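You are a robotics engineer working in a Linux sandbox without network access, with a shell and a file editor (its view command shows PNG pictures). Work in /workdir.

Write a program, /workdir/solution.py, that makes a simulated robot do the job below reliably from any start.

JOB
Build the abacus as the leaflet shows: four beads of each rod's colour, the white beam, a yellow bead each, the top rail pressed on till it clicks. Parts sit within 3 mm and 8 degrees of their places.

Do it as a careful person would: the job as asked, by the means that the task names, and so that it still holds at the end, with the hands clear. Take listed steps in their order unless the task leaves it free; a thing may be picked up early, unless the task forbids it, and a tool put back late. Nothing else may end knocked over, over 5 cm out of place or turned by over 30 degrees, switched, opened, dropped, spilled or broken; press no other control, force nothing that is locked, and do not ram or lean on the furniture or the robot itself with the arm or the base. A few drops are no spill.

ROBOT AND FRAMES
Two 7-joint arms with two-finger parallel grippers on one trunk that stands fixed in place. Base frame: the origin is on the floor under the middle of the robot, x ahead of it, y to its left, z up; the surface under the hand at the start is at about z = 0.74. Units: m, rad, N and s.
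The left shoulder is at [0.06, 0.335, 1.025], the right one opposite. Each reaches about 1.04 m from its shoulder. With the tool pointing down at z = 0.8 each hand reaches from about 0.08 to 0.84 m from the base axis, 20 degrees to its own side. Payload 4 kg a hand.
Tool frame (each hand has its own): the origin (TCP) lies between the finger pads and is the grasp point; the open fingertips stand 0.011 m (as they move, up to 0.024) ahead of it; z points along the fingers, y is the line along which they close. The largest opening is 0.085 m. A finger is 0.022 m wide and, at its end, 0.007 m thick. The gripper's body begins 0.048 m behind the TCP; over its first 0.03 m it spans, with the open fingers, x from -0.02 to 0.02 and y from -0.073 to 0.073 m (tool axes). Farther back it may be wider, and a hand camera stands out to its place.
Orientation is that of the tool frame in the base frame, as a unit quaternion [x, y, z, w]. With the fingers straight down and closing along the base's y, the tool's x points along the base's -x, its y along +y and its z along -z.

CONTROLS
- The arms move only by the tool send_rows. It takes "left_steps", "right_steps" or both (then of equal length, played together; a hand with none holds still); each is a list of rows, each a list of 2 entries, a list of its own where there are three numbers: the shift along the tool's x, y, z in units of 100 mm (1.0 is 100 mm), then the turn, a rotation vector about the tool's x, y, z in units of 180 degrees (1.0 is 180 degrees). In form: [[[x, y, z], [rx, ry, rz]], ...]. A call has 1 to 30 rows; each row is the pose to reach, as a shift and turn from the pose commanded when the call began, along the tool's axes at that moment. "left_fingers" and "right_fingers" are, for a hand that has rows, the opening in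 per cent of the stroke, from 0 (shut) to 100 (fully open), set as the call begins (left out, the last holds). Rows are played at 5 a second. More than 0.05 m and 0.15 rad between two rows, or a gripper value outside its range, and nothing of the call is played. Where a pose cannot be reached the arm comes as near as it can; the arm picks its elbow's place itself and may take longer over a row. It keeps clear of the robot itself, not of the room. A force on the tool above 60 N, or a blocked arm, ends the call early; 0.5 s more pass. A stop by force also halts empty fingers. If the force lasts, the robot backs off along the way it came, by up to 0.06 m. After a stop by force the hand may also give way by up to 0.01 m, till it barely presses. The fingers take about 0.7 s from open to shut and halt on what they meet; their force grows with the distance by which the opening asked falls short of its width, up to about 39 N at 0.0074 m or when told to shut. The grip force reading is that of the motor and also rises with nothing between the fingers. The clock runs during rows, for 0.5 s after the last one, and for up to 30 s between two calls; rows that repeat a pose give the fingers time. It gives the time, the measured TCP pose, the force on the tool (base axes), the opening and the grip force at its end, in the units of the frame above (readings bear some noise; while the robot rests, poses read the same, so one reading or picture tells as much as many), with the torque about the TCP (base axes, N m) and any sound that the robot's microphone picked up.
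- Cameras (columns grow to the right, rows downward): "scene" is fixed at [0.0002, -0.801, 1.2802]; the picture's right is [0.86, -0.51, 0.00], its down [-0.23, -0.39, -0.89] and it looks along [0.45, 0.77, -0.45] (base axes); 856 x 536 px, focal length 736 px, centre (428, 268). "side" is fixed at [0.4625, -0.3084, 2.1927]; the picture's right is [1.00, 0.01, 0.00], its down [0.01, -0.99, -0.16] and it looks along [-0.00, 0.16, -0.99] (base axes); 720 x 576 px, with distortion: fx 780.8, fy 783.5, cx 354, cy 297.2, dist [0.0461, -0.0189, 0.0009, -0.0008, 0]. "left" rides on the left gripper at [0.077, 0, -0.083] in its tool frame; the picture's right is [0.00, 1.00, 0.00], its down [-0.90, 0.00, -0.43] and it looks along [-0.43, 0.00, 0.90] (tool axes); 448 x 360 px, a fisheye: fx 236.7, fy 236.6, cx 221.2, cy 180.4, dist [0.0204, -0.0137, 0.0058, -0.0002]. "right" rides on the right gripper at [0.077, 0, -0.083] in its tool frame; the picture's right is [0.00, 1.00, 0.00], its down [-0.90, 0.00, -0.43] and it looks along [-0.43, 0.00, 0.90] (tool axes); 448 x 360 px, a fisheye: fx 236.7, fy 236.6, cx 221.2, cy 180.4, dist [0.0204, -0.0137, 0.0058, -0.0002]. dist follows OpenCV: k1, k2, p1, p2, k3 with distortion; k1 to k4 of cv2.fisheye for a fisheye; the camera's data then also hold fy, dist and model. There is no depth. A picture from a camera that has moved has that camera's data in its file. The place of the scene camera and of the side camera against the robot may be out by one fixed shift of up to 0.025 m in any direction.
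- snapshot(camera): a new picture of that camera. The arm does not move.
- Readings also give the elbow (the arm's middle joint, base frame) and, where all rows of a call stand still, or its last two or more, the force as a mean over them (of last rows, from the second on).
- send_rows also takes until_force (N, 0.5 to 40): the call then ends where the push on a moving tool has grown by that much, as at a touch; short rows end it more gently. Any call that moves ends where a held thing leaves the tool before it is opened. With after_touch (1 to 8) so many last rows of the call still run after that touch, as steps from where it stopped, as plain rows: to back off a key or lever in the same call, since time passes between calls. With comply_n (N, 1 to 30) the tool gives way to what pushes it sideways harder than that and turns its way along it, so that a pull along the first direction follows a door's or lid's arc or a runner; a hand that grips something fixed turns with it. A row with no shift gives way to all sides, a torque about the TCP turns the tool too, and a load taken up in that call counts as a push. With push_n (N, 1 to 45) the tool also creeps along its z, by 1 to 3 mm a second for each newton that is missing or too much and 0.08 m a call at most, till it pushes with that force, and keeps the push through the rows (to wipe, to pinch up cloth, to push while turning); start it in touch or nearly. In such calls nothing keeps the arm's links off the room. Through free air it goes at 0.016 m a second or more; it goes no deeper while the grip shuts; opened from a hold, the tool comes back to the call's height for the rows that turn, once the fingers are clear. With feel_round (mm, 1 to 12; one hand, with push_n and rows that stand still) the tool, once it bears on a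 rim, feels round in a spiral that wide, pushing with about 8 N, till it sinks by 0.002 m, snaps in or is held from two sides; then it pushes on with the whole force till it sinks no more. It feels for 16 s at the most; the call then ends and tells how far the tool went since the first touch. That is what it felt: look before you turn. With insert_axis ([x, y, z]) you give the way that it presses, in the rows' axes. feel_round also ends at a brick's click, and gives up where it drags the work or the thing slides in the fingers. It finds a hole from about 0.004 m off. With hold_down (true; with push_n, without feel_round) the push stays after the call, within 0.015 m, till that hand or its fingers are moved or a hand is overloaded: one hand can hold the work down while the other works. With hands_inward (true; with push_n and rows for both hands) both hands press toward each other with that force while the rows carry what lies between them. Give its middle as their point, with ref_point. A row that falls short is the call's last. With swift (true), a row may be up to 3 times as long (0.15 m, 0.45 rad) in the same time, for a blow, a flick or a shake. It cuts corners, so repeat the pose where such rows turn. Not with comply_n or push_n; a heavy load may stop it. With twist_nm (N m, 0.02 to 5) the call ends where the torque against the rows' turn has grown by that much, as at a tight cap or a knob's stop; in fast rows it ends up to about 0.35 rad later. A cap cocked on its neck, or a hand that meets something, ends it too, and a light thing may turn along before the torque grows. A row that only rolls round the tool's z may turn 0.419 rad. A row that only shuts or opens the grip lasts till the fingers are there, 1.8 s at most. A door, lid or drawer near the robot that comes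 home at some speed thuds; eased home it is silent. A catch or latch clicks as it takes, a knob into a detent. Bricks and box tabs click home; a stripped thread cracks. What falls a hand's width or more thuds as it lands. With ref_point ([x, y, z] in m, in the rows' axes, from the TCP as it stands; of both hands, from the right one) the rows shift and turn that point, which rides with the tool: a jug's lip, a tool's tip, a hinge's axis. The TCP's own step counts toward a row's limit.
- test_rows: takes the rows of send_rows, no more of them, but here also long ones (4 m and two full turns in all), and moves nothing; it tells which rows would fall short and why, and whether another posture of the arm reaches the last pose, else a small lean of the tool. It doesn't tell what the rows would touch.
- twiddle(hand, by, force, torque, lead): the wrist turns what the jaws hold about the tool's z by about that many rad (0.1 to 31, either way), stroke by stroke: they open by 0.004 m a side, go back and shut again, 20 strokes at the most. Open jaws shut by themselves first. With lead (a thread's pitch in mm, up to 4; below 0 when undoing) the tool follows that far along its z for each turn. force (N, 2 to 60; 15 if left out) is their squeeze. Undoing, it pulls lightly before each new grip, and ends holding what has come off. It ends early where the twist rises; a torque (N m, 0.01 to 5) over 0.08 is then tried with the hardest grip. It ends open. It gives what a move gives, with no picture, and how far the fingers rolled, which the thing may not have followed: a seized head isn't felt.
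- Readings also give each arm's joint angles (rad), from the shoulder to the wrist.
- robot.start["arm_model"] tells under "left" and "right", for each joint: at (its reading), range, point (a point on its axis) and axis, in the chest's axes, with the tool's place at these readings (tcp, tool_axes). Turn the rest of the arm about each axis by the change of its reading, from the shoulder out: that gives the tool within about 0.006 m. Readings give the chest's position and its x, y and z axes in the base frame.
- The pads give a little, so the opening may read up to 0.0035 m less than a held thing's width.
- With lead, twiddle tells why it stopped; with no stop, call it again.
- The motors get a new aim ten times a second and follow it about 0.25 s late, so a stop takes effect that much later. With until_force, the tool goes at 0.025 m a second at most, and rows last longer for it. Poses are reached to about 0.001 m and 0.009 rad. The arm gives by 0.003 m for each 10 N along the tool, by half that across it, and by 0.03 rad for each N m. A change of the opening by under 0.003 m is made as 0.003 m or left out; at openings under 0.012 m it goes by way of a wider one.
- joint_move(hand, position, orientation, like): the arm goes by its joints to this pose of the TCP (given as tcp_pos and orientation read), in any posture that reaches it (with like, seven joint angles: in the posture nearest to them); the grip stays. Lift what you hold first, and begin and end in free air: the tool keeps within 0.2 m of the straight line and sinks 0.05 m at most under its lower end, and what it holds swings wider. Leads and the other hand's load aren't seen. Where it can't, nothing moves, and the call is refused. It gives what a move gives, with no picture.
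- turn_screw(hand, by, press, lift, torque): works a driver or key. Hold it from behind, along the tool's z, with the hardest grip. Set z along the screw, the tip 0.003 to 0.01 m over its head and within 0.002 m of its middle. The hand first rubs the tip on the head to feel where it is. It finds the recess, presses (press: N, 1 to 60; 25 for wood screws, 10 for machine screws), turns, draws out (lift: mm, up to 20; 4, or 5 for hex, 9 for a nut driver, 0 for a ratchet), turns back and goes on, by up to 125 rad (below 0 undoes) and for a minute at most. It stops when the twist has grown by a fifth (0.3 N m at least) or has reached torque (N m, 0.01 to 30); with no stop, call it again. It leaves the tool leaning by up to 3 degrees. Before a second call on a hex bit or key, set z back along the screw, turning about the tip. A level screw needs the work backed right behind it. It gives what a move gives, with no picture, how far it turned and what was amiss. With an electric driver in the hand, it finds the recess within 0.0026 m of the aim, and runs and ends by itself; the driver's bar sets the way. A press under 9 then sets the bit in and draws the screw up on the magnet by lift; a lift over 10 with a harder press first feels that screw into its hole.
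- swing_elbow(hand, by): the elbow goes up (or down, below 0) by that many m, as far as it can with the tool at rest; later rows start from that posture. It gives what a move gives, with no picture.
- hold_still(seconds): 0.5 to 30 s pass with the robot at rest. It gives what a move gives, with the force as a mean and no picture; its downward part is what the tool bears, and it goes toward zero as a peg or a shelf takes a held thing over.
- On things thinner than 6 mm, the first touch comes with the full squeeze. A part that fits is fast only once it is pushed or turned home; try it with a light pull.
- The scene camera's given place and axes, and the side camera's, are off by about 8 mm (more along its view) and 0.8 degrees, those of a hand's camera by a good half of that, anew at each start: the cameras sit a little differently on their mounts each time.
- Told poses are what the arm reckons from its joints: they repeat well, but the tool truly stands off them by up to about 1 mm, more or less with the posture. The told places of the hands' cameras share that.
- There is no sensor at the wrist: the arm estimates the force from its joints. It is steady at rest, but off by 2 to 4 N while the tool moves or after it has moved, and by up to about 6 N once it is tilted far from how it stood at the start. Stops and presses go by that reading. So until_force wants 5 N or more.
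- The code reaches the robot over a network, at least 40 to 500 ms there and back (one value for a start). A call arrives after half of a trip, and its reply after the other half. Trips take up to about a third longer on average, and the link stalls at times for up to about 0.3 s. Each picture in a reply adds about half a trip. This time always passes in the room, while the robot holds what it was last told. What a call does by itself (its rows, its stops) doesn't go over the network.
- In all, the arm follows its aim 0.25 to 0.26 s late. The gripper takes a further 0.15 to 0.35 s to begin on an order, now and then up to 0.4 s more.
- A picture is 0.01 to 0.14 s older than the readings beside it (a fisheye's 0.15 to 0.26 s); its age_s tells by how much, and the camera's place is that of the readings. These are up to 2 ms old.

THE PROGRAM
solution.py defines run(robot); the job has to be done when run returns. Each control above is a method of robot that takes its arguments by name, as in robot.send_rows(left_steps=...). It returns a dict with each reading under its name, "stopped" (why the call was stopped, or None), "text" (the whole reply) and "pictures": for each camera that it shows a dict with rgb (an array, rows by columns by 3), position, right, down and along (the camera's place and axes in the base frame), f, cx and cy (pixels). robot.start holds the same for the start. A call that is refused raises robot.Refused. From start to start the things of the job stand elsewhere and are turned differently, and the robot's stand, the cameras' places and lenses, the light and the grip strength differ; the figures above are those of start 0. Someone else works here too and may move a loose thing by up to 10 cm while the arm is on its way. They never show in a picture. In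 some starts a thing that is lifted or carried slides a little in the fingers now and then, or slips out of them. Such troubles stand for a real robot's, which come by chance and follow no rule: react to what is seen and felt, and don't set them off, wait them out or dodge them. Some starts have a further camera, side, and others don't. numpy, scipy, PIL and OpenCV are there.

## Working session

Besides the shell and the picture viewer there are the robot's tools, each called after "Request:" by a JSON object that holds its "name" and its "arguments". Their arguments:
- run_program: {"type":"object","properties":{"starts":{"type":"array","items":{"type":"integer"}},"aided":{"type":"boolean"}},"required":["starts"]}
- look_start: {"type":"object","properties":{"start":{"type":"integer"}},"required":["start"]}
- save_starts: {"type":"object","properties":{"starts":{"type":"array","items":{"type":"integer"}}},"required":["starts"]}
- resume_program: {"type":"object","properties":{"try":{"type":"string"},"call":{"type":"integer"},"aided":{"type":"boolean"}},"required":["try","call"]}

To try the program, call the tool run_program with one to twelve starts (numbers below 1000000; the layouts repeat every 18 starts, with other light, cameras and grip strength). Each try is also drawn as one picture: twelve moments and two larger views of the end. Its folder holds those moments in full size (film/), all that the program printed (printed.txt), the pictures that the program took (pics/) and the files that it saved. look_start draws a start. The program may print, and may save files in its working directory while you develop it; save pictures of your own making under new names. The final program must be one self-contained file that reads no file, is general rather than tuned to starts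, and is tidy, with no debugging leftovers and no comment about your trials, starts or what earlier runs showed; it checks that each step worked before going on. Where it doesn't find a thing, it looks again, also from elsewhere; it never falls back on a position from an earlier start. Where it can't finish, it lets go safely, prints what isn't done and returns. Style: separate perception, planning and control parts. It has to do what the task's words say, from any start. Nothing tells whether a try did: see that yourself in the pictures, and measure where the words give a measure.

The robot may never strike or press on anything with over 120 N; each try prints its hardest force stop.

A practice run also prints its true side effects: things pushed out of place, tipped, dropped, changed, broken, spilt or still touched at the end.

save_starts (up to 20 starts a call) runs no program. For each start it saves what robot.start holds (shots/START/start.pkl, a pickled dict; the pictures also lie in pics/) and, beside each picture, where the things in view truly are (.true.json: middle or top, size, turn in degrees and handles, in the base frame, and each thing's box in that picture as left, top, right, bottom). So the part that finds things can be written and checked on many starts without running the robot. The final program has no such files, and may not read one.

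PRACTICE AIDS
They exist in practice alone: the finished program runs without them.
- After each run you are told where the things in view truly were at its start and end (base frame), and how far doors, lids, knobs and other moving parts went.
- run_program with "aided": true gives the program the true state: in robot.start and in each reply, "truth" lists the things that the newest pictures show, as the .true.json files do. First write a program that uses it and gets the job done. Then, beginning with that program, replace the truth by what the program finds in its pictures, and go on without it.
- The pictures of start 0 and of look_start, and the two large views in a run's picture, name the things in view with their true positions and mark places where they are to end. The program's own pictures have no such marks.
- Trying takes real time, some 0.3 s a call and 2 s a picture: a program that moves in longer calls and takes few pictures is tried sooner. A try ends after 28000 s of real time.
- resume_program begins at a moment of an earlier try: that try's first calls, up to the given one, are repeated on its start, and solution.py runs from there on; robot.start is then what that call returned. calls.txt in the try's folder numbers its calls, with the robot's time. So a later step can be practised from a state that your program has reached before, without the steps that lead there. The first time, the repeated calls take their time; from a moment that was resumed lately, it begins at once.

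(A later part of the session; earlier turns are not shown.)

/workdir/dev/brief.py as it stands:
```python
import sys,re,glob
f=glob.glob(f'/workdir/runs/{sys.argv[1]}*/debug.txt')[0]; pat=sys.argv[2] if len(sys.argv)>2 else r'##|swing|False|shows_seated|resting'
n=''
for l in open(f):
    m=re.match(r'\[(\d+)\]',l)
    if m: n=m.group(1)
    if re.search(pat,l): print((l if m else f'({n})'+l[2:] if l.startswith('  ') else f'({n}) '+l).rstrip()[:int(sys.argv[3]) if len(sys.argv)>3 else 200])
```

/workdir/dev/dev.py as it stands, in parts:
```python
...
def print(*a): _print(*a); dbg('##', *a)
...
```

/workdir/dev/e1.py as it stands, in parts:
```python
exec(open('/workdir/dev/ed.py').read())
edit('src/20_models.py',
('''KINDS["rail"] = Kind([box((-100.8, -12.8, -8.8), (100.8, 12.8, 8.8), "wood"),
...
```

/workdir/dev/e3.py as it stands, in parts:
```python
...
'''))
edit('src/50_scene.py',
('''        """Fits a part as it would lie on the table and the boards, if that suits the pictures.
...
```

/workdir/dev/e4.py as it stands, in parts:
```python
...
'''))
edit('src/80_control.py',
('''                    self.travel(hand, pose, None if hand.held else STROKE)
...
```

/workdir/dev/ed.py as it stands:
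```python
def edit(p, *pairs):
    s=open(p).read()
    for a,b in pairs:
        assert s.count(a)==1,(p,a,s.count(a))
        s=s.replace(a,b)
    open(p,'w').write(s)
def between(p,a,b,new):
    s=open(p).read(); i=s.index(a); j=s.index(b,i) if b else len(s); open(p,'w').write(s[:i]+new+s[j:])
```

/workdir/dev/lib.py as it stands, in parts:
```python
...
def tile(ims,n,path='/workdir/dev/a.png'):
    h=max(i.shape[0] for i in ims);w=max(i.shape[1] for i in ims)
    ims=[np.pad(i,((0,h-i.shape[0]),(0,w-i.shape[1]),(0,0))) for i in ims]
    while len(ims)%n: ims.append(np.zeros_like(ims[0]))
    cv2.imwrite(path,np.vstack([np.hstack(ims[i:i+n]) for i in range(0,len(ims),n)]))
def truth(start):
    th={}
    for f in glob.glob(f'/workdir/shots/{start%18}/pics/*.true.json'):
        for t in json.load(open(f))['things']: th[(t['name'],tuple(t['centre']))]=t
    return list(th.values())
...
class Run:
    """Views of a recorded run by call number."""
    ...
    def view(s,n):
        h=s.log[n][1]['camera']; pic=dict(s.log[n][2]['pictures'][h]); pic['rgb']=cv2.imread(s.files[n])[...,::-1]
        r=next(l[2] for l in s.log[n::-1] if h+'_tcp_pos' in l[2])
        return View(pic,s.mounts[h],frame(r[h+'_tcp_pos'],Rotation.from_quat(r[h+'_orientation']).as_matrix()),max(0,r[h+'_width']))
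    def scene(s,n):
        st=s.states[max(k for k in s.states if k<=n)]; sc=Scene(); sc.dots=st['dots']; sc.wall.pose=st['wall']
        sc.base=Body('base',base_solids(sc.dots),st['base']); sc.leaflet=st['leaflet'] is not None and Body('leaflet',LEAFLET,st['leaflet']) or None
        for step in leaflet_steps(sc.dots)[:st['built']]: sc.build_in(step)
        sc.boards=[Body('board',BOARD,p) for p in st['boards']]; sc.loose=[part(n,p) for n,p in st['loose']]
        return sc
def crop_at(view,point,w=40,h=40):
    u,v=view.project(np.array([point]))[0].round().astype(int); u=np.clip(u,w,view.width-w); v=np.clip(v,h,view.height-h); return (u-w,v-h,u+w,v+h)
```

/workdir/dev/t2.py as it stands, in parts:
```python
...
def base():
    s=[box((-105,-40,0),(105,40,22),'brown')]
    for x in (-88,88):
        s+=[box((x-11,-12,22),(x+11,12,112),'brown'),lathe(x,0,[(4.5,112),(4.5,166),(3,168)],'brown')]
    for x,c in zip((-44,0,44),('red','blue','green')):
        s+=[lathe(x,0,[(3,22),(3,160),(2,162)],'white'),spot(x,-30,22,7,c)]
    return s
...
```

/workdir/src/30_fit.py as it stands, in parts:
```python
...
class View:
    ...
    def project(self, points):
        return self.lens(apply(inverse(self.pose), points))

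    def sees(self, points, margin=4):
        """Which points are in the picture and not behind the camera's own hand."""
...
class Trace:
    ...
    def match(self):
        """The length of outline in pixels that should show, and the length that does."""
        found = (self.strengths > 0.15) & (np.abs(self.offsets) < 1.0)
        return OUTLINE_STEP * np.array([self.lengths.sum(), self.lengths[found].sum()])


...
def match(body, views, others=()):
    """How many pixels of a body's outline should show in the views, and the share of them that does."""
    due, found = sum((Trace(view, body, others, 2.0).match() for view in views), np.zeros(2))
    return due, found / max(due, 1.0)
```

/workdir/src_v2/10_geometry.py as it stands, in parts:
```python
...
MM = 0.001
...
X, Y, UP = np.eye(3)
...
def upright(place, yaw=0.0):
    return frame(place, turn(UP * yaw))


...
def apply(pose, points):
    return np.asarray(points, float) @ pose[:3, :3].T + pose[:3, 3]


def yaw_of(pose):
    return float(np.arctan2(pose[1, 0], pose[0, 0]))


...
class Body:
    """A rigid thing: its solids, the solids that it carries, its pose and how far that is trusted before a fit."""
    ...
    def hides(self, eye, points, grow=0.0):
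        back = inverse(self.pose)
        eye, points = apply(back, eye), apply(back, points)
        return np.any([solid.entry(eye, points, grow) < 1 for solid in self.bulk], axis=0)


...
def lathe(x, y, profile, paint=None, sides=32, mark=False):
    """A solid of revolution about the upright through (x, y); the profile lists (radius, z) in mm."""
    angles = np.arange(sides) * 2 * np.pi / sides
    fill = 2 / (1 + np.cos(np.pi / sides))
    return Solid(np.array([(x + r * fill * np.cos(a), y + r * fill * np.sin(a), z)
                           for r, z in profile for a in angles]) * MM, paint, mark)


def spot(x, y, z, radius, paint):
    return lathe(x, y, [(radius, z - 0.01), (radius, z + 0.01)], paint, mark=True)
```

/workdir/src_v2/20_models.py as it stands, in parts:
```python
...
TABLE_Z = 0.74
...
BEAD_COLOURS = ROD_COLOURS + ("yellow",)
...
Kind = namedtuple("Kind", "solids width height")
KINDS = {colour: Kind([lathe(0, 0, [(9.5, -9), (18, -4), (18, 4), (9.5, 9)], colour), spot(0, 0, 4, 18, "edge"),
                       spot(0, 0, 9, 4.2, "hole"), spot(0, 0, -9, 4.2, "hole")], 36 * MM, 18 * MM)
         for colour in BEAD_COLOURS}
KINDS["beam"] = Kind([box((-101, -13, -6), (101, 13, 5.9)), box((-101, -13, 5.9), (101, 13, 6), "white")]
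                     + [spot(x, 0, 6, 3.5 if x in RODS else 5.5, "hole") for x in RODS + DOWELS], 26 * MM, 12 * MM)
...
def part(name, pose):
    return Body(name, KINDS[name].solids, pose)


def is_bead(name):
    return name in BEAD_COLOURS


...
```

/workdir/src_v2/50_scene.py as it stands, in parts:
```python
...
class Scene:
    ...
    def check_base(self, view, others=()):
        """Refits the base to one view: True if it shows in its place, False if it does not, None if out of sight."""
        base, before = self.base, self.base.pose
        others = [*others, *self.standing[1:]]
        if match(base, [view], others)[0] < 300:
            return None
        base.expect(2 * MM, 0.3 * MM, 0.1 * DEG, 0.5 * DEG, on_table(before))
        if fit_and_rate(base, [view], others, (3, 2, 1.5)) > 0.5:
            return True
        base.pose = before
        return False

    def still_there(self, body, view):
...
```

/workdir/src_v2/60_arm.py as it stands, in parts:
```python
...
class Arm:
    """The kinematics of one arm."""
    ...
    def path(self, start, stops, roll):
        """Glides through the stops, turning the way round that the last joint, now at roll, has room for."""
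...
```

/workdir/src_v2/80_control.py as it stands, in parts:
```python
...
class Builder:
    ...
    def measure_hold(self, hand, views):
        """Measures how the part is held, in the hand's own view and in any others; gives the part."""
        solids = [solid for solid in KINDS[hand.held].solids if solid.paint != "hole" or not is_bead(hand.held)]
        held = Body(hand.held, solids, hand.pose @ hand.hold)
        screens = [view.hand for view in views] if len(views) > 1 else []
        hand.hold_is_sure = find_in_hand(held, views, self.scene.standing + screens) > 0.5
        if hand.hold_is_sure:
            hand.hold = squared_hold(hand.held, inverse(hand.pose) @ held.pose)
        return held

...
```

```bash
cd /workdir && python - <<'E'
import sys; sys.path.insert(0,'dev')
from ed import *
edit('src/20_models.py',("""KINDS = {colour: Kind([lathe(0, 0, [(9.5, -9), (18, -4), (18, 4), (9.5, 9)], colour), spot(0, 0, 4, 18, "edge"),
                       spot(0, 0, 9, 4.2, "hole"), spot(0, 0, -9, 4.2, "hole")], 36 * MM, 18 * MM)
         for colour in BEAD_COLOURS}
""","""KINDS = {colour: Kind([lathe(0, 0, [(9, -9), (18, -4), (18, 4), (9, 9)], colour), spot(0, 0, 4, 18, "edge"),
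                       spot(0, 0, 7.4, 3.5, "hole"), spot(0, 0, -7.4, 3.5, "hole")], 36 * MM, 18 * MM)
         for colour in BEAD_COLOURS}
BEAD_RINGS = [spot(0, 0, z, radius, "edge") for radius, z in ((18, 4), (9, 9), (4.9, 9), (3.5, 7.4))]
"""))
edit('src/80_control.py',("""        solids = [solid for solid in KINDS[hand.held].solids if solid.paint != "hole" or not is_bead(hand.held)]
        held = Body(hand.held, solids, hand.pose @ hand.hold)
""","""        held = part(hand.held, hand.pose @ hand.hold)
        if is_bead(held.name):
            held.solids = held.bulk + BEAD_RINGS
"""))
E
grep -n 'tip of' runs/014_start5/debug.txt | head; awk '/choose_grip.*rail/{f=1} f' runs/014_start5/debug.txt | cut -c1-250 | grep -v 'q \[.*xx' | sed 's/ q \[[^]]*\] ey [-0-9.]*//' | head -70
```

```text
577:## top rail: it met the tip of a rod.
588:## top rail: it met the tip of a rod.
    choose_grip 0.4s right cost 0.87 open 0.039 rail [ 762.7 -251.6  757. ] yaw 78.7 tilt 0.0 yaw/lean [-101.    0.   12.    0.] hold [-9.8  0.  16.1] [12.  0.]
[300] send_rows left 11 {} t 664.1 [0.4197, 0.3596, 1.0603] w 0.0468 F [-0.3, -1.1, -0.3] []
[301] swing_elbow left 0 {} t 665.1 [0.4197, 0.3597, 1.0604] w 0.0463 F [-0.3, -0.9, -0.4] []
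[302] joint_move left 0 {} t 667.6 [0.42, 0.3599, 1.0597] w 0.0463 F [0.7, -0.6, 0.4] []
[303] send_rows right 15 {'right_fingers': 45.88235294117648} t 671.9 [0.7527, -0.2581, 0.9537] w 0.0388 F [-1.0, -0.1, 1.9] []
[304] snap right
    check_base 0.0s None [595.1   2.  739.8] yaw -161.6 tilt 0.1 [176.52   0.88]
    holes_show 0.0s 1 0.06
    holes_show 0.0s -1 0.20
    review 0.2s n=2 rail [ 762.3 -250.7  757. ] yaw 79.1 tilt 0.0
    choose_grip 0.0s right cost 0.69 open 0.039 rail [ 762.3 -250.7  757. ] yaw 79.1 tilt 0.0 yaw/lean [-101.   -0.   12.    0.] hold [-9.8  0.  16.1] [12.  0.]
[305] send_rows right 5 {'right_fingers': 45.88235294117648} t 674.0 [0.7619, -0.2564, 0.8337] w 0.0388 F [-0.4, -1.7, 0.2] []
[306] snap right
    check_base 0.0s None [595.1   2.  739.8] yaw -161.6 tilt 0.1 [0. 0.]
    holes_show 0.0s 1 0.03
    holes_show 0.0s -1 0.20
    review 0.5s n=2 rail [ 762.  -252.1  757. ] yaw 78.9 tilt 0.0
    choose_grip 0.1s right cost 0.68 open 0.039 rail [ 762.  -252.1  757. ] yaw 78.9 tilt 0.0 yaw/lean [-101.    0.   12.    0.] hold [-9.8  0.  16.1] [12.  0.]
[307] send_rows right 8 {'until_force': 9, 'right_fingers': 45.88235294117648} t 678.0 [0.7633, -0.2456, 0.774] w 0.0388 F [-0.9, -2.8, 1.9] []
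[308] snap right
    still_there 0.1s True [ 762.3 -252.3  757. ] yaw 78.8 tilt 0.0 [1078.58    0.87]
[309] send_rows right 2 {'right_fingers': 0.0} t 679.9 [0.7635, -0.2456, 0.7744] w 0.026 F [-0.8, -3.0, 1.6] []
[310] send_rows right 5 {} t 681.5 [0.7632, -0.2454, 0.8351] w 0.026 F [-1.7, 0.1, -1.2] []
[311] send_rows right 14 {} t 685.2 [0.6325, -0.0902, 0.9557] w 0.026 F [-0.4, -1.0, -1.1] []
[312] snap right
    holes_show 0.0s 1 0.07
    holes_show 0.0s -1 0.20
    find_in_hand 0.8s 0.92 [-10.8   0.7  15.9] axis [10.7 -0. ] [625.9 -93.2 937.9] yaw 18.4 tilt 1.4
    check_base 0.0s None [595.1   2.  739.8] yaw -161.6 tilt 0.1 [270.32   0.93]
    line_up 0.9s cost 0.06 lift 0 yaw/lean [-161.    0.   11.    0.]
[313] send_rows right 4 {} t 687.9 [0.6024, 0.0048, 0.9559] w 0.026 F [-1.8, -1.7, -1.9] []
[314] send_rows right 12 {'until_force': 7} t 690.5 [0.6021, 0.004, 0.9339] w 0.026 F [0.7, -1.4, 1.7] ['stopped in row 8 (right hand): the force on the tool changed by as much as was asked; th
[315] send_rows right 2 {} t 691.6 [0.6016, 0.0058, 0.9564] w 0.026 F [-0.2, -1.9, -0.1] []
## top rail: it met the tip of a rod.
[316] send_rows right 4 {} t 693.1 [0.6339, -0.0901, 0.957] w 0.026 F [-2.3, -1.6, -0.1] []
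[317] snap right
    holes_show 0.0s 1 0.07
    holes_show 0.0s -1 0.20
    find_in_hand 0.9s 0.92 [-10.8   0.1  16.8] axis [10.4 -0. ] [626.8 -92.6 938.5] yaw 18.3 tilt 0.1
    check_base 0.0s None [595.1   2.  739.8] yaw -161.6 tilt 0.1 [277.43   0.75]
    line_up 1.0s cost 0.05 lift 0 yaw/lean [-161.    0.   10.    0.]
[318] send_rows right 4 {} t 695.7 [0.6016, 0.0056, 0.9565] w 0.026 F [0.5, -0.2, -0.7] []
[319] send_rows right 12 {'until_force': 7} t 698.6 [0.6023, 0.0042, 0.9331] w 0.026 F [-0.8, -1.7, 1.6] ['stopped in row 9 (right hand): the force on the tool changed by as much as was asked; 
[320] send_rows right 2 {} t 699.7 [0.6033, 0.0048, 0.9573] w 0.026 F [0.4, 0.4, -1.3] []
## top rail: it met the tip of a rod.
[321] send_rows right 4 {} t 701.1 [0.6346, -0.0908, 0.9579] w 0.026 F [-3.1, 0.2, -1.7] []
[322] snap right
    holes_show 0.0s 1 0.07
    holes_show 0.0s -1 0.20
    find_in_hand 0.7s 0.94 [-10.5   0.4  16.4] axis [ 9.6 -0. ] [627.6 -93.6 940. ] yaw 18.7 tilt 0.3
    check_base 0.0s None [595.1   2.  739.8] yaw -161.6 tilt 0.1 [280.78   0.94]
    line_up 0.8s cost 0.05 lift 0 yaw/lean [-161.    0.   10.    0.]
[323] send_rows right 4 {} t 703.6 [0.6013, 0.005, 0.9569] w 0.026 F [0.2, -1.9, -0.4] []
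[324] send_rows right 12 {'until_force': 7} t 707.1 [0.601, 0.0045, 0.9256] w 0.026 F [0.3, 2.7, 3.5] []
[325] send_rows right 2 {'right_fingers': 42.35294117647058} t 708.6 [0.6011, 0.0042, 0.9235] w 0.0364 F [-1.8, -0.6, 0.5] []
[326] send_rows right 2 {} t 709.6 [0.6015, 0.0034, 0.9547] w 0.0364 F [-0.9, -0.9, 0.2] []
[327] send_rows right 5 {'right_fingers': 0.0} t 711.3 [0.5952, 0.0021, 0.9684] w 0.0 F [0.2, -2.2, -1.5] []
[328] send_rows right 19 {'until_force': 6} t 715.4 [0.5951, 0.0021, 0.9394] w 0.0 F [-3.1, -1.0, 0.8] ['stopped in row 17 (right hand): the force on the tool changed by as much as was asked; t
[329] send_rows right 9 {'push_n': 15} t 717.8 [0.5951, 0.0022, 0.9383] w 0.0 F [-4.8, -4.3, 16.0] ['heard: snap']
[330] send_rows right 3 {} t 719.1 [0.5953, 0.002, 0.9765] w 0.0 F [-0.2, -2.8, -0.8] []
[331] send_rows right 4 {} t 720.7 [0.6271, -0.0934, 0.9542] w 0.0 F [-1.7, -2.5, 0.4] []
[332] snap right
    check_base 0.0s None [595.1   2.  739.8] yaw -161.6 tilt 0.1 [281.34   0.9 ]
    shows_seated 0.0s top rail True [910.56   0.69]
[333] send_rows right 13 {} t 724.4 [0.4211, -0.3607, 1.0606] w 0.0 F [-1.5, 0.0, 1.7] []
## The abacus is built.
```

```bash
cd /workdir && python - <<'E'
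import sys; sys.path.insert(0,'dev')
from ed import *
edit('src/50_scene.py',("""        if match(base, [view], others)[0] < 300:
            return None
""","""        due = match(base, [view], others)[0]
        if due < 120:
            return None
"""),("""        base.pose = before
        return False
""","""        base.pose = before
        return False if due > 300 else None
"""))
E
python dev/brief.py 014_start7 '##|search|choose_grip.*green|take_stock|^      ' 260 | tail -42; grep -i -A12 'at its end\|at the end' runs/014_start7/*.txt | head -40; ls runs/014_start7
```

```text
(177)  choose_grip 5.7s right cost 0.41 open 0.049 green [ 638.3 -201.9  757. ] yaw -0.0 tilt 0.0 yaw/lean [180.   0.   0.   0.] hold [ 0.   0.  15.9] [0. 0.]
(180)  choose_grip 0.2s right cost 0.41 open 0.049 green [ 638.3 -201.6  757. ] yaw 0.0 tilt 0.0 yaw/lean [180.   0.  -0.   0.] hold [ 0.   0.  15.9] [-0. -0.]
(182)  choose_grip 0.2s right cost 0.41 open 0.049 green [ 638.2 -201.7  757. ] yaw 0.0 tilt 0.0 yaw/lean [180.   0.  -0.   0.] hold [ 0.   0.  15.9] [-0.  0.]
(193)  choose_grip 2.7s left cost 0.01 open 0.049 green [431.  145.3 749. ] yaw 0.0 tilt 0.0 yaw/lean [180.   0.  -0.   0.] hold [ 0.   0.  15.9] [-0.  0.]
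(196)  choose_grip 0.1s left cost 0.01 open 0.049 green [431.2 145.3 749. ] yaw 0.0 tilt 0.0 yaw/lean [180.   0.  -0.   0.] hold [ 0.   0.  15.9] [-0.  0.]
(198)  choose_grip 0.1s left cost 0.01 open 0.049 green [430.9 145.3 749. ] yaw 0.0 tilt 0.0 yaw/lean [180.   0.  -0.   0.] hold [ 0.   0.  15.9] [ 0. -0.]
(209)  choose_grip 2.1s right cost 0.13 open 0.049 green [ 421.9 -258.5  749. ] yaw 0.0 tilt 0.0 yaw/lean [180.   0.  -0.   0.] hold [ 0.   0.  15.9] [ 0. -0.]
(212)  choose_grip 0.1s right cost 0.13 open 0.049 green [ 422.1 -259.3  749. ] yaw 0.0 tilt 0.0 yaw/lean [180.   0.  -0.   0.] hold [ 0.   0.  15.9] [-0.  0.]
(214)  choose_grip 0.1s right cost 0.13 open 0.049 green [ 421.9 -259.3  749. ] yaw 0.0 tilt 0.0 yaw/lean [180.   0.  -0.   0.] hold [ 0.   0.  15.9] [ 0. -0.]
(225)  choose_grip 0.4s right cost 7.95 open 0.049 green [ 829.1 -318.6  753.4] yaw -0.0 tilt 32.0 yaw/lean [-180.   -0.   18.    0.] hold [ 3.2  0.  24.2] [44.  0.]
(227)  choose_grip 1.0s right cost 7.98 open 0.049 green [ 829.7 -318.4  753.8] yaw -0.0 tilt 29.7 yaw/lean [-180.   -0.   20.    0.] hold [ 3.2  0.  24.2] [44. -0.]
(229)  choose_grip 0.5s right cost 7.97 open 0.049 green [ 829.5 -318.9  753.8] yaw -0.5 tilt 30.5 yaw/lean [-179.   -1.   20.    0.] hold [ 3.2  0.  24.2] [44. -0.]
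(234) ## green bead 4: it slipped out of the right hand.
(243)  search 7.7s n=9 beam [ 705.4 -298.9  754. ] yaw -88.0 tilt 0.0; rail [ 770.1 -298.6  757. ] yaw 87.9 tilt 0.0; green [ 896.7 -254.6  749. ] yaw -0.0 tilt 0.0
(243) ## green bead 4: none that a hand can grip is known, looking again.
(286)  take_stock 35.0s
(286)    base [559.7 -24.3 740. ] yaw 173.7 tilt 0.0
(286)    leaflet [823.6 -28.9 746. ] yaw -0.0 tilt 30.5
(286)    wall [  0. 570.   0.] yaw 0.0 tilt 0.0
(286)    board [671.2 241.2 739.8] yaw 0.1 tilt 0.0
(286)    board [ 670.9 -298.1  739.8] yaw -0.2 tilt 0.0
(286)    beam [ 705.2 -298.6  754. ] yaw -88.1 tilt 0.0
(286)    rail [ 769.9 -298.3  757. ] yaw -92.0 tilt 0.0
(286)    green [ 896.7 -254.4  749. ] yaw -0.0 tilt 0.0
(286)    yellow [658.3 191.5 757. ] yaw -0.0 tilt 0.0
(286)    yellow [444.6 244.3 749. ] yaw 0.0 tilt 0.0
(286)    yellow [ 512.6 -183.4  754.2] yaw -0.4 tilt 33.9
(286) ## green bead 4: none that a hand can grip is known, looking again.
(334)  take_stock 52.0s
(334)    base [559.7 -24.2 739.9] yaw 173.7 tilt 0.1
(334)    leaflet [823.6 -28.9 746. ] yaw -0.0 tilt 30.5
(334)    wall [  0. 570.   0.] yaw 0.0 tilt 0.0
(334)    board [671.1 241.3 739.7] yaw 0.1 tilt 0.0
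(334)    board [ 671.1 -298.6  739.8] yaw -0.1 tilt 0.0
(334)    beam [ 705.3 -298.6  754. ] yaw -88.0 tilt 0.0
(334)    rail [ 770.1 -298.7  757. ] yaw 87.9 tilt 0.0
(334)    green [ 897.1 -254.5  749. ] yaw -0.0 tilt 0.0
(334)    yellow [658.3 191.5 757. ] yaw -0.0 tilt 0.0
(334)    yellow [444.5 244.1 749. ] yaw -0.0 tilt 0.0
(334)    yellow [ 512.7 -183.1  754. ] yaw -0.6 tilt 31.1
(338) ## Giving up: none is found that a hand can grip.
(341) ## Not done: green bead 4, white beam, yellow bead on the red rod, yellow bead on the blue rod, yellow bead on the green rod, top rail.
calls.txt
debug.txt
film
film.png
log.pkl
pics
printed.txt
solution.py
states.pkl
```

```bash
cd /workdir && python dev/brief.py 014_start7 '##|take_stock|^      ' 200 | head -32; awk '/^\[226\]/,/^\[236\]/' runs/014_start7/debug.txt | cut -c1-250 | sed 's/ q \[[^]]*\] ey [-0-9.]*//'; python - <<'E'
exec(open('/workdir/dev/lib.py').read())
for s in range(18):
    t=truth(s); B=np.array([x['centre'] for x in t if 'bead' in x['name']])
    base=[x for x in t if 'base' in x['name'] or 'abacus' in x['name']]
    print(s,len(B),'x',B[:,0].min().round(3),B[:,0].max().round(3),'y',B[:,1].min().round(3),B[:,1].max().round(3),[(b['name'],b['centre']) for b in base][:1])
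E
```

```text
(46)  take_stock 31.3s
(46)    base [560.  -24.2 740.1] yaw 173.6 tilt 0.1
(46)    leaflet [823.6 -28.9 746. ] yaw -0.0 tilt 30.5
(46)    wall [  0. 570.   0.] yaw 0.0 tilt 0.0
(46)    board [671.3 241.2 739.8] yaw 0.1 tilt 0.0
(46)    board [ 671.2 -298.   739.9] yaw -0.2 tilt 0.0
(46)    beam [ 705.3 -298.6  754. ] yaw -88.1 tilt 0.0
(46)    rail [ 769.9 -298.4  757. ] yaw -92.1 tilt 0.0
(46)    red [788.7 262.3 757. ] yaw 0.0 tilt 0.0
(46)    red [ 573.3 -176.7  757. ] yaw 0.0 tilt 0.0
(46)    red [761.4 102.1 750.8] yaw -0.4 tilt 13.3
(46)    red [622.6 107.5 752.9] yaw 0.0 tilt 31.4
(46)    blue [658.  359.4 757. ] yaw -0.0 tilt 0.0
(46)    blue [530.7 251.6 757. ] yaw -0.0 tilt 0.0
(46)    blue [ 584.3 -322.3  757. ] yaw 0.0 tilt 0.0
(46)    blue [825.3 371.4 752.8] yaw -5.0 tilt 33.2
(46)    green [431.  145.3 749. ] yaw 0.0 tilt 0.0
(46)    green [ 638.4 -201.5  757. ] yaw 0.0 tilt 0.0
(46)    green [ 421.9 -258.5  749. ] yaw 0.0 tilt 0.0
(46)    green [ 829.1 -318.6  753.4] yaw -0.0 tilt 32.0
(46)    yellow [658.8 191.5 757. ] yaw -0.0 tilt 0.0
(46)    yellow [444.7 244.4 749. ] yaw 0.0 tilt 0.0
(46)    yellow [ 512.8 -183.5  753.8] yaw -0.2 tilt 34.5
(234) ## green bead 4: it slipped out of the right hand.
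(243) ## green bead 4: none that a hand can grip is known, looking again.
(286)  take_stock 35.0s
(286)    base [559.7 -24.3 740. ] yaw 173.7 tilt 0.0
(286)    leaflet [823.6 -28.9 746. ] yaw -0.0 tilt 30.5
(286)    wall [  0. 570.   0.] yaw 0.0 tilt 0.0
(286)    board [671.2 241.2 739.8] yaw 0.1 tilt 0.0
(286)    board [ 670.9 -298.1  739.8] yaw -0.2 tilt 0.0
(286)    beam [ 705.2 -298.6  754. ] yaw -88.1 tilt 0.0
[226] send_rows right 13 {'right_fingers': 57.64705882352941} t 559.7 [0.7994, -0.3194, 0.9528] w 0.0497 F [-0.7, -1.8, 0.5] []
[227] snap right
    check_base 0.0s None [559.9 -24.7 740. ] yaw 173.7 tilt 0.0 [100.86   1.  ]
    holes_show 0.0s 1 0.08
    holes_show 0.0s -1 0.20
    review 0.3s n=6 green [ 829.7 -318.4  753.8] yaw -0.0 tilt 29.7
    choose_grip 1.0s right cost 7.98 open 0.049 green [ 829.7 -318.4  753.8] yaw -0.0 tilt 29.7 yaw/lean [-180.   -0.   20.    0.] hold [ 3.2  0.  24.2] [44. -0.]
[228] send_rows right 5 {'right_fingers': 57.64705882352941} t 563.4 [0.7971, -0.3181, 0.8313] w 0.0497 F [1.1, -0.8, -0.5] []
[229] snap right
    check_base 0.0s None [559.9 -24.7 740. ] yaw 173.7 tilt 0.0 [20.14  0.1 ]
    holes_show 0.0s 1 0.05
    holes_show 0.0s -1 0.20
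    review 0.6s n=6 green [ 829.5 -318.9  753.8] yaw -0.5 tilt 30.5
    choose_grip 0.5s right cost 7.97 open 0.049 green [ 829.5 -318.9  753.8] yaw -0.5 tilt 30.5 yaw/lean [-179.   -1.   20.    0.] hold [ 3.2  0.  24.2] [44. -0.]
[230] send_rows right 8 {'until_force': 9, 'right_fingers': 57.64705882352941} t 568.6 [0.8185, -0.3191, 0.7748] w 0.0497 F [1.5, -0.5, 0.7] []
[231] snap right
    still_there 0.0s True [ 829.6 -319.   753.7] yaw -0.4 tilt 30.5 [478.57   0.85]
[232] send_rows right 2 {'right_fingers': 0.0} t 571.7 [0.8185, -0.319, 0.7752] w 0.0357 F [1.3, -0.7, 0.8] []
[233] send_rows right 6 {} t 573.8 [0.8179, -0.3182, 0.8362] w 0.0357 F [1.0, -1.5, -1.6] []
[234] send_rows right 18 {} t 576.5 [0.7667, -0.2727, 0.9626] w 0.0077 F [2.0, -1.6, 0.0] ['heard: thud', 'stopped in row 7 (right hand): the held thing left the tool; the commanded pose is no
## green bead 4: it slipped out of the right hand.
[235] send_rows right 7 {} t 578.8 [0.6166, -0.2856, 0.9551] w 0.0 F [2.4, -2.9, -1.3] []
[236] send_rows right 2 {'right_fingers': 99.99999999999999} t 581.1 [0.6168, -0.2856, 0.9548] w 0.0851 F [2.4, -3.0, -1.2] []
0 15 x 0.309 0.755 y -0.432 0.357 [('abacus base', [0.559, -0.051, 0.824])]
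1 15 x 0.417 0.811 y -0.436 0.374 [('abacus base', [0.57, -0.036, 0.824])]
2 15 x 0.491 0.869 y -0.359 0.406 [('abacus base', [0.608, 0.019, 0.824])]
3 15 x 0.386 0.83 y -0.444 0.317 [('abacus base', [0.556, -0.005, 0.824])]
4 15 x 0.376 0.792 y -0.361 0.377 [('abacus base', [0.561, -0.046, 0.824])]
5 15 x 0.426 0.818 y -0.367 0.355 [('abacus base', [0.595, 0.002, 0.824])]
6 15 x 0.364 0.776 y -0.384 0.434 [('abacus base', [0.587, 0.035, 0.824])]
7 15 x 0.421 0.829 y -0.324 0.37 [('abacus base', [0.56, -0.026, 0.824])]
8 15 x 0.363 0.781 y -0.387 0.436 [('abacus base', [0.547, 0.037, 0.824])]
9 15 x 0.388 0.791 y -0.313 0.402 [('abacus base', [0.64, 0.026, 0.824])]
10 15 x 0.347 0.748 y -0.25 0.496 [('abacus base', [0.527, 0.06, 0.824])]
11 15 x 0.374 0.838 y -0.306 0.48 [('abacus base', [0.627, 0.041, 0.824])]
12 15 x 0.331 0.756 y -0.446 0.351 [('abacus base', [0.53, -0.077, 0.824])]
13 15 x 0.344 0.745 y -0.294 0.458 [('abacus base', [0.652, 0.079, 0.824])]
14 15 x 0.374 0.778 y -0.422 0.374 [('abacus base', [0.595, -0.027, 0.824])]
15 15 x 0.316 0.791 y -0.338 0.493 [('abacus base', [0.54, 0.07, 0.824])]
16 15 x 0.354 0.767 y -0.473 0.324 [('abacus base', [0.546, -0.101, 0.824])]
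17 15 x 0.369 0.741 y -0.348 0.404 [('abacus base', [0.585, 0.027, 0.824])]
```

```bash
cd /workdir && cat dev/t18.py | head -30; python - <<'E'
exec(open('/workdir/dev/lib.py').read())
r=Run('014_start7'); a=Arm(r.start,'right'); print(a.span,a.hand_length,a.shoulder)
ims=[cv2.imread('/workdir/shots/7/pics/'+f) for f in sorted(os.listdir('/workdir/shots/7/pics')) if f.endswith('scene.png')]
for n in r.snaps:
    if 236<n<244:
        v=r.view(n); ims.append(cv2.resize(v.rgb[...,::-1].astype('uint8'),None,fx=1.5,fy=1.5))
tile(ims[:4],2)
E
```

```text
exec(open('/workdir/dev/lib.py').read())
r=Run('011_start4'); ns=[n for n in r.snaps if n>348]; sc=r.scene(ns[0])
class R: start=r.start
b=Builder(R); b.scene=sc; b.planner.scene=sc
for h in b.hands:
    rep=dict(r.log[377][2]) 
    h.mount=r.mounts[h.name]
    l=next(l[2] for l in r.log[::-1] if l[0]!='snapshot'); h._read(l)
views=[r.view(n) for n in (370,372,374,376)]
t=time.process_time(); sc.search(views,np.array([0.605,-0.15,0.95]),0.15); print(time.process_time()-t,[(x.name,x.place,x.pose[:3,2]) for x in sc.loose])
rail=sc.loose[0]; print([holes_show(rail,f,views,sc.standing) for f in (1,-1)])
step=leaflet_steps(sc.dots)[-1]
for h in b.hands:
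    t=time.process_time(); g=b.planner.grip(h,rail,step); print(h.name,time.process_time()-t,g and (g.cost,g.tool[:3,3],np.hstack(yaw_and_lean(g.tool))/DEG,(inverse(g.tool)@rail.pose)[:3,3]/MM,g.width))
for h in b.hands:
  for side in (1,2,3):
    for spin in (0,315):
      h.held='rail'; h.hold=inverse(grip_table('rail',side)[0][spin,5]); h.opening=section('rail',side)[0]
      o=[x for x in b.hands if x is not h][0]; t=time.process_time()
      p=b.planner.handover(h,o); print(h.name,side,spin,side_facing('rail',h.hold,-UP),round(time.process_time()-t,1),p and (round(p.cost,2),p.offer[:3,3],np.hstack(yaw_and_lean(p.offer))/DEG,np.hstack(yaw_and_lean(p.offer@h.hold@p.taking))/DEG,p.taking[:3,3]/MM))
  h.held=None
0.7351844782034407 0.30950046849722224 [ 0.06 -0.34  1.02]
```

View /workdir/dev/a.png

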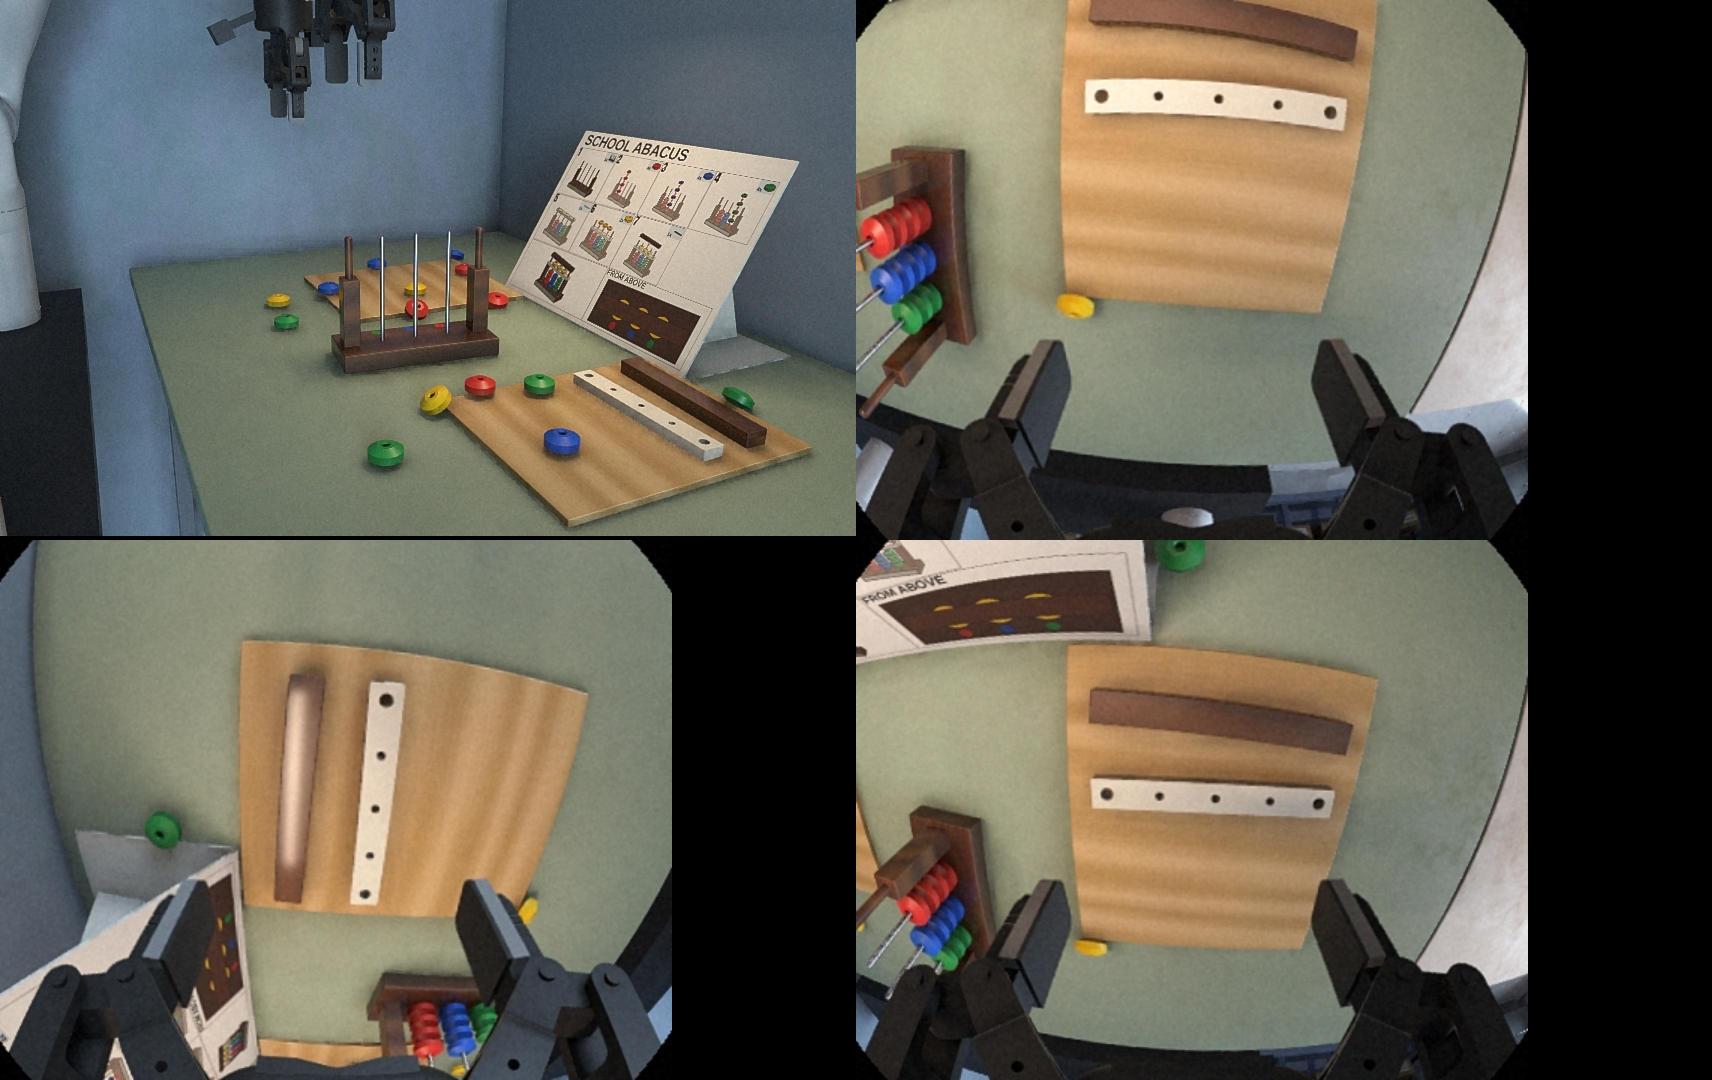

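```bash
cd /workdir && cat > dev/t34.py <<'E'
exec(open('/workdir/dev/lib.py').read())
r=Run('014_start7'); sc=r.scene(286); L=sc.leaflet.pose; up=upright(L[:3,3]*[1,1,0]+UP*TABLE_Z,yaw_of(L))
ims=[]
cand=[]
for n in r.snaps:
    v=r.view(n); P=apply(up,np.array([[0.14,-0.21,0.005],[0.14,0.21,0.005]]))
    for p in P:
        if v.sees(p[None],15)[0] and not sc.leaflet.hides(v.eye,p[None])[0]: cand.append((np.linalg.norm(v.eye-p),n,p))
cand.sort(key=lambda c:c[0]); seen=[]
for d,n,p in cand:
    v=r.view(n)
    if any(np.linalg.norm(v.eye-e)<0.05 for e in seen): continue
    seen.append(v.eye); S=4
    im=cv2.resize(v.rgb[...,::-1].clip(0,255).astype('uint8'),None,fx=S,fy=S,interpolation=cv2.INTER_CUBIC)
    pts=[(x,y,z) for x in np.arange(0,0.181,0.02) for y in (-0.21,0.21,-0.1,0.1) for z in (0.005,)]
    for q in v.project(apply(up,np.array(pts))): cv2.circle(im,tuple(np.round((q+0.5)*S).astype(int)),2,(0,0,255),-1)
    c=crop_at(v,p-X*0.06,70,60); ims.append(im[c[1]*S:c[3]*S,c[0]*S:c[2]*S])
    if len(ims)==6: break
tile(ims,3)
E
python dev/t34.py
```

```text
(no output)
```

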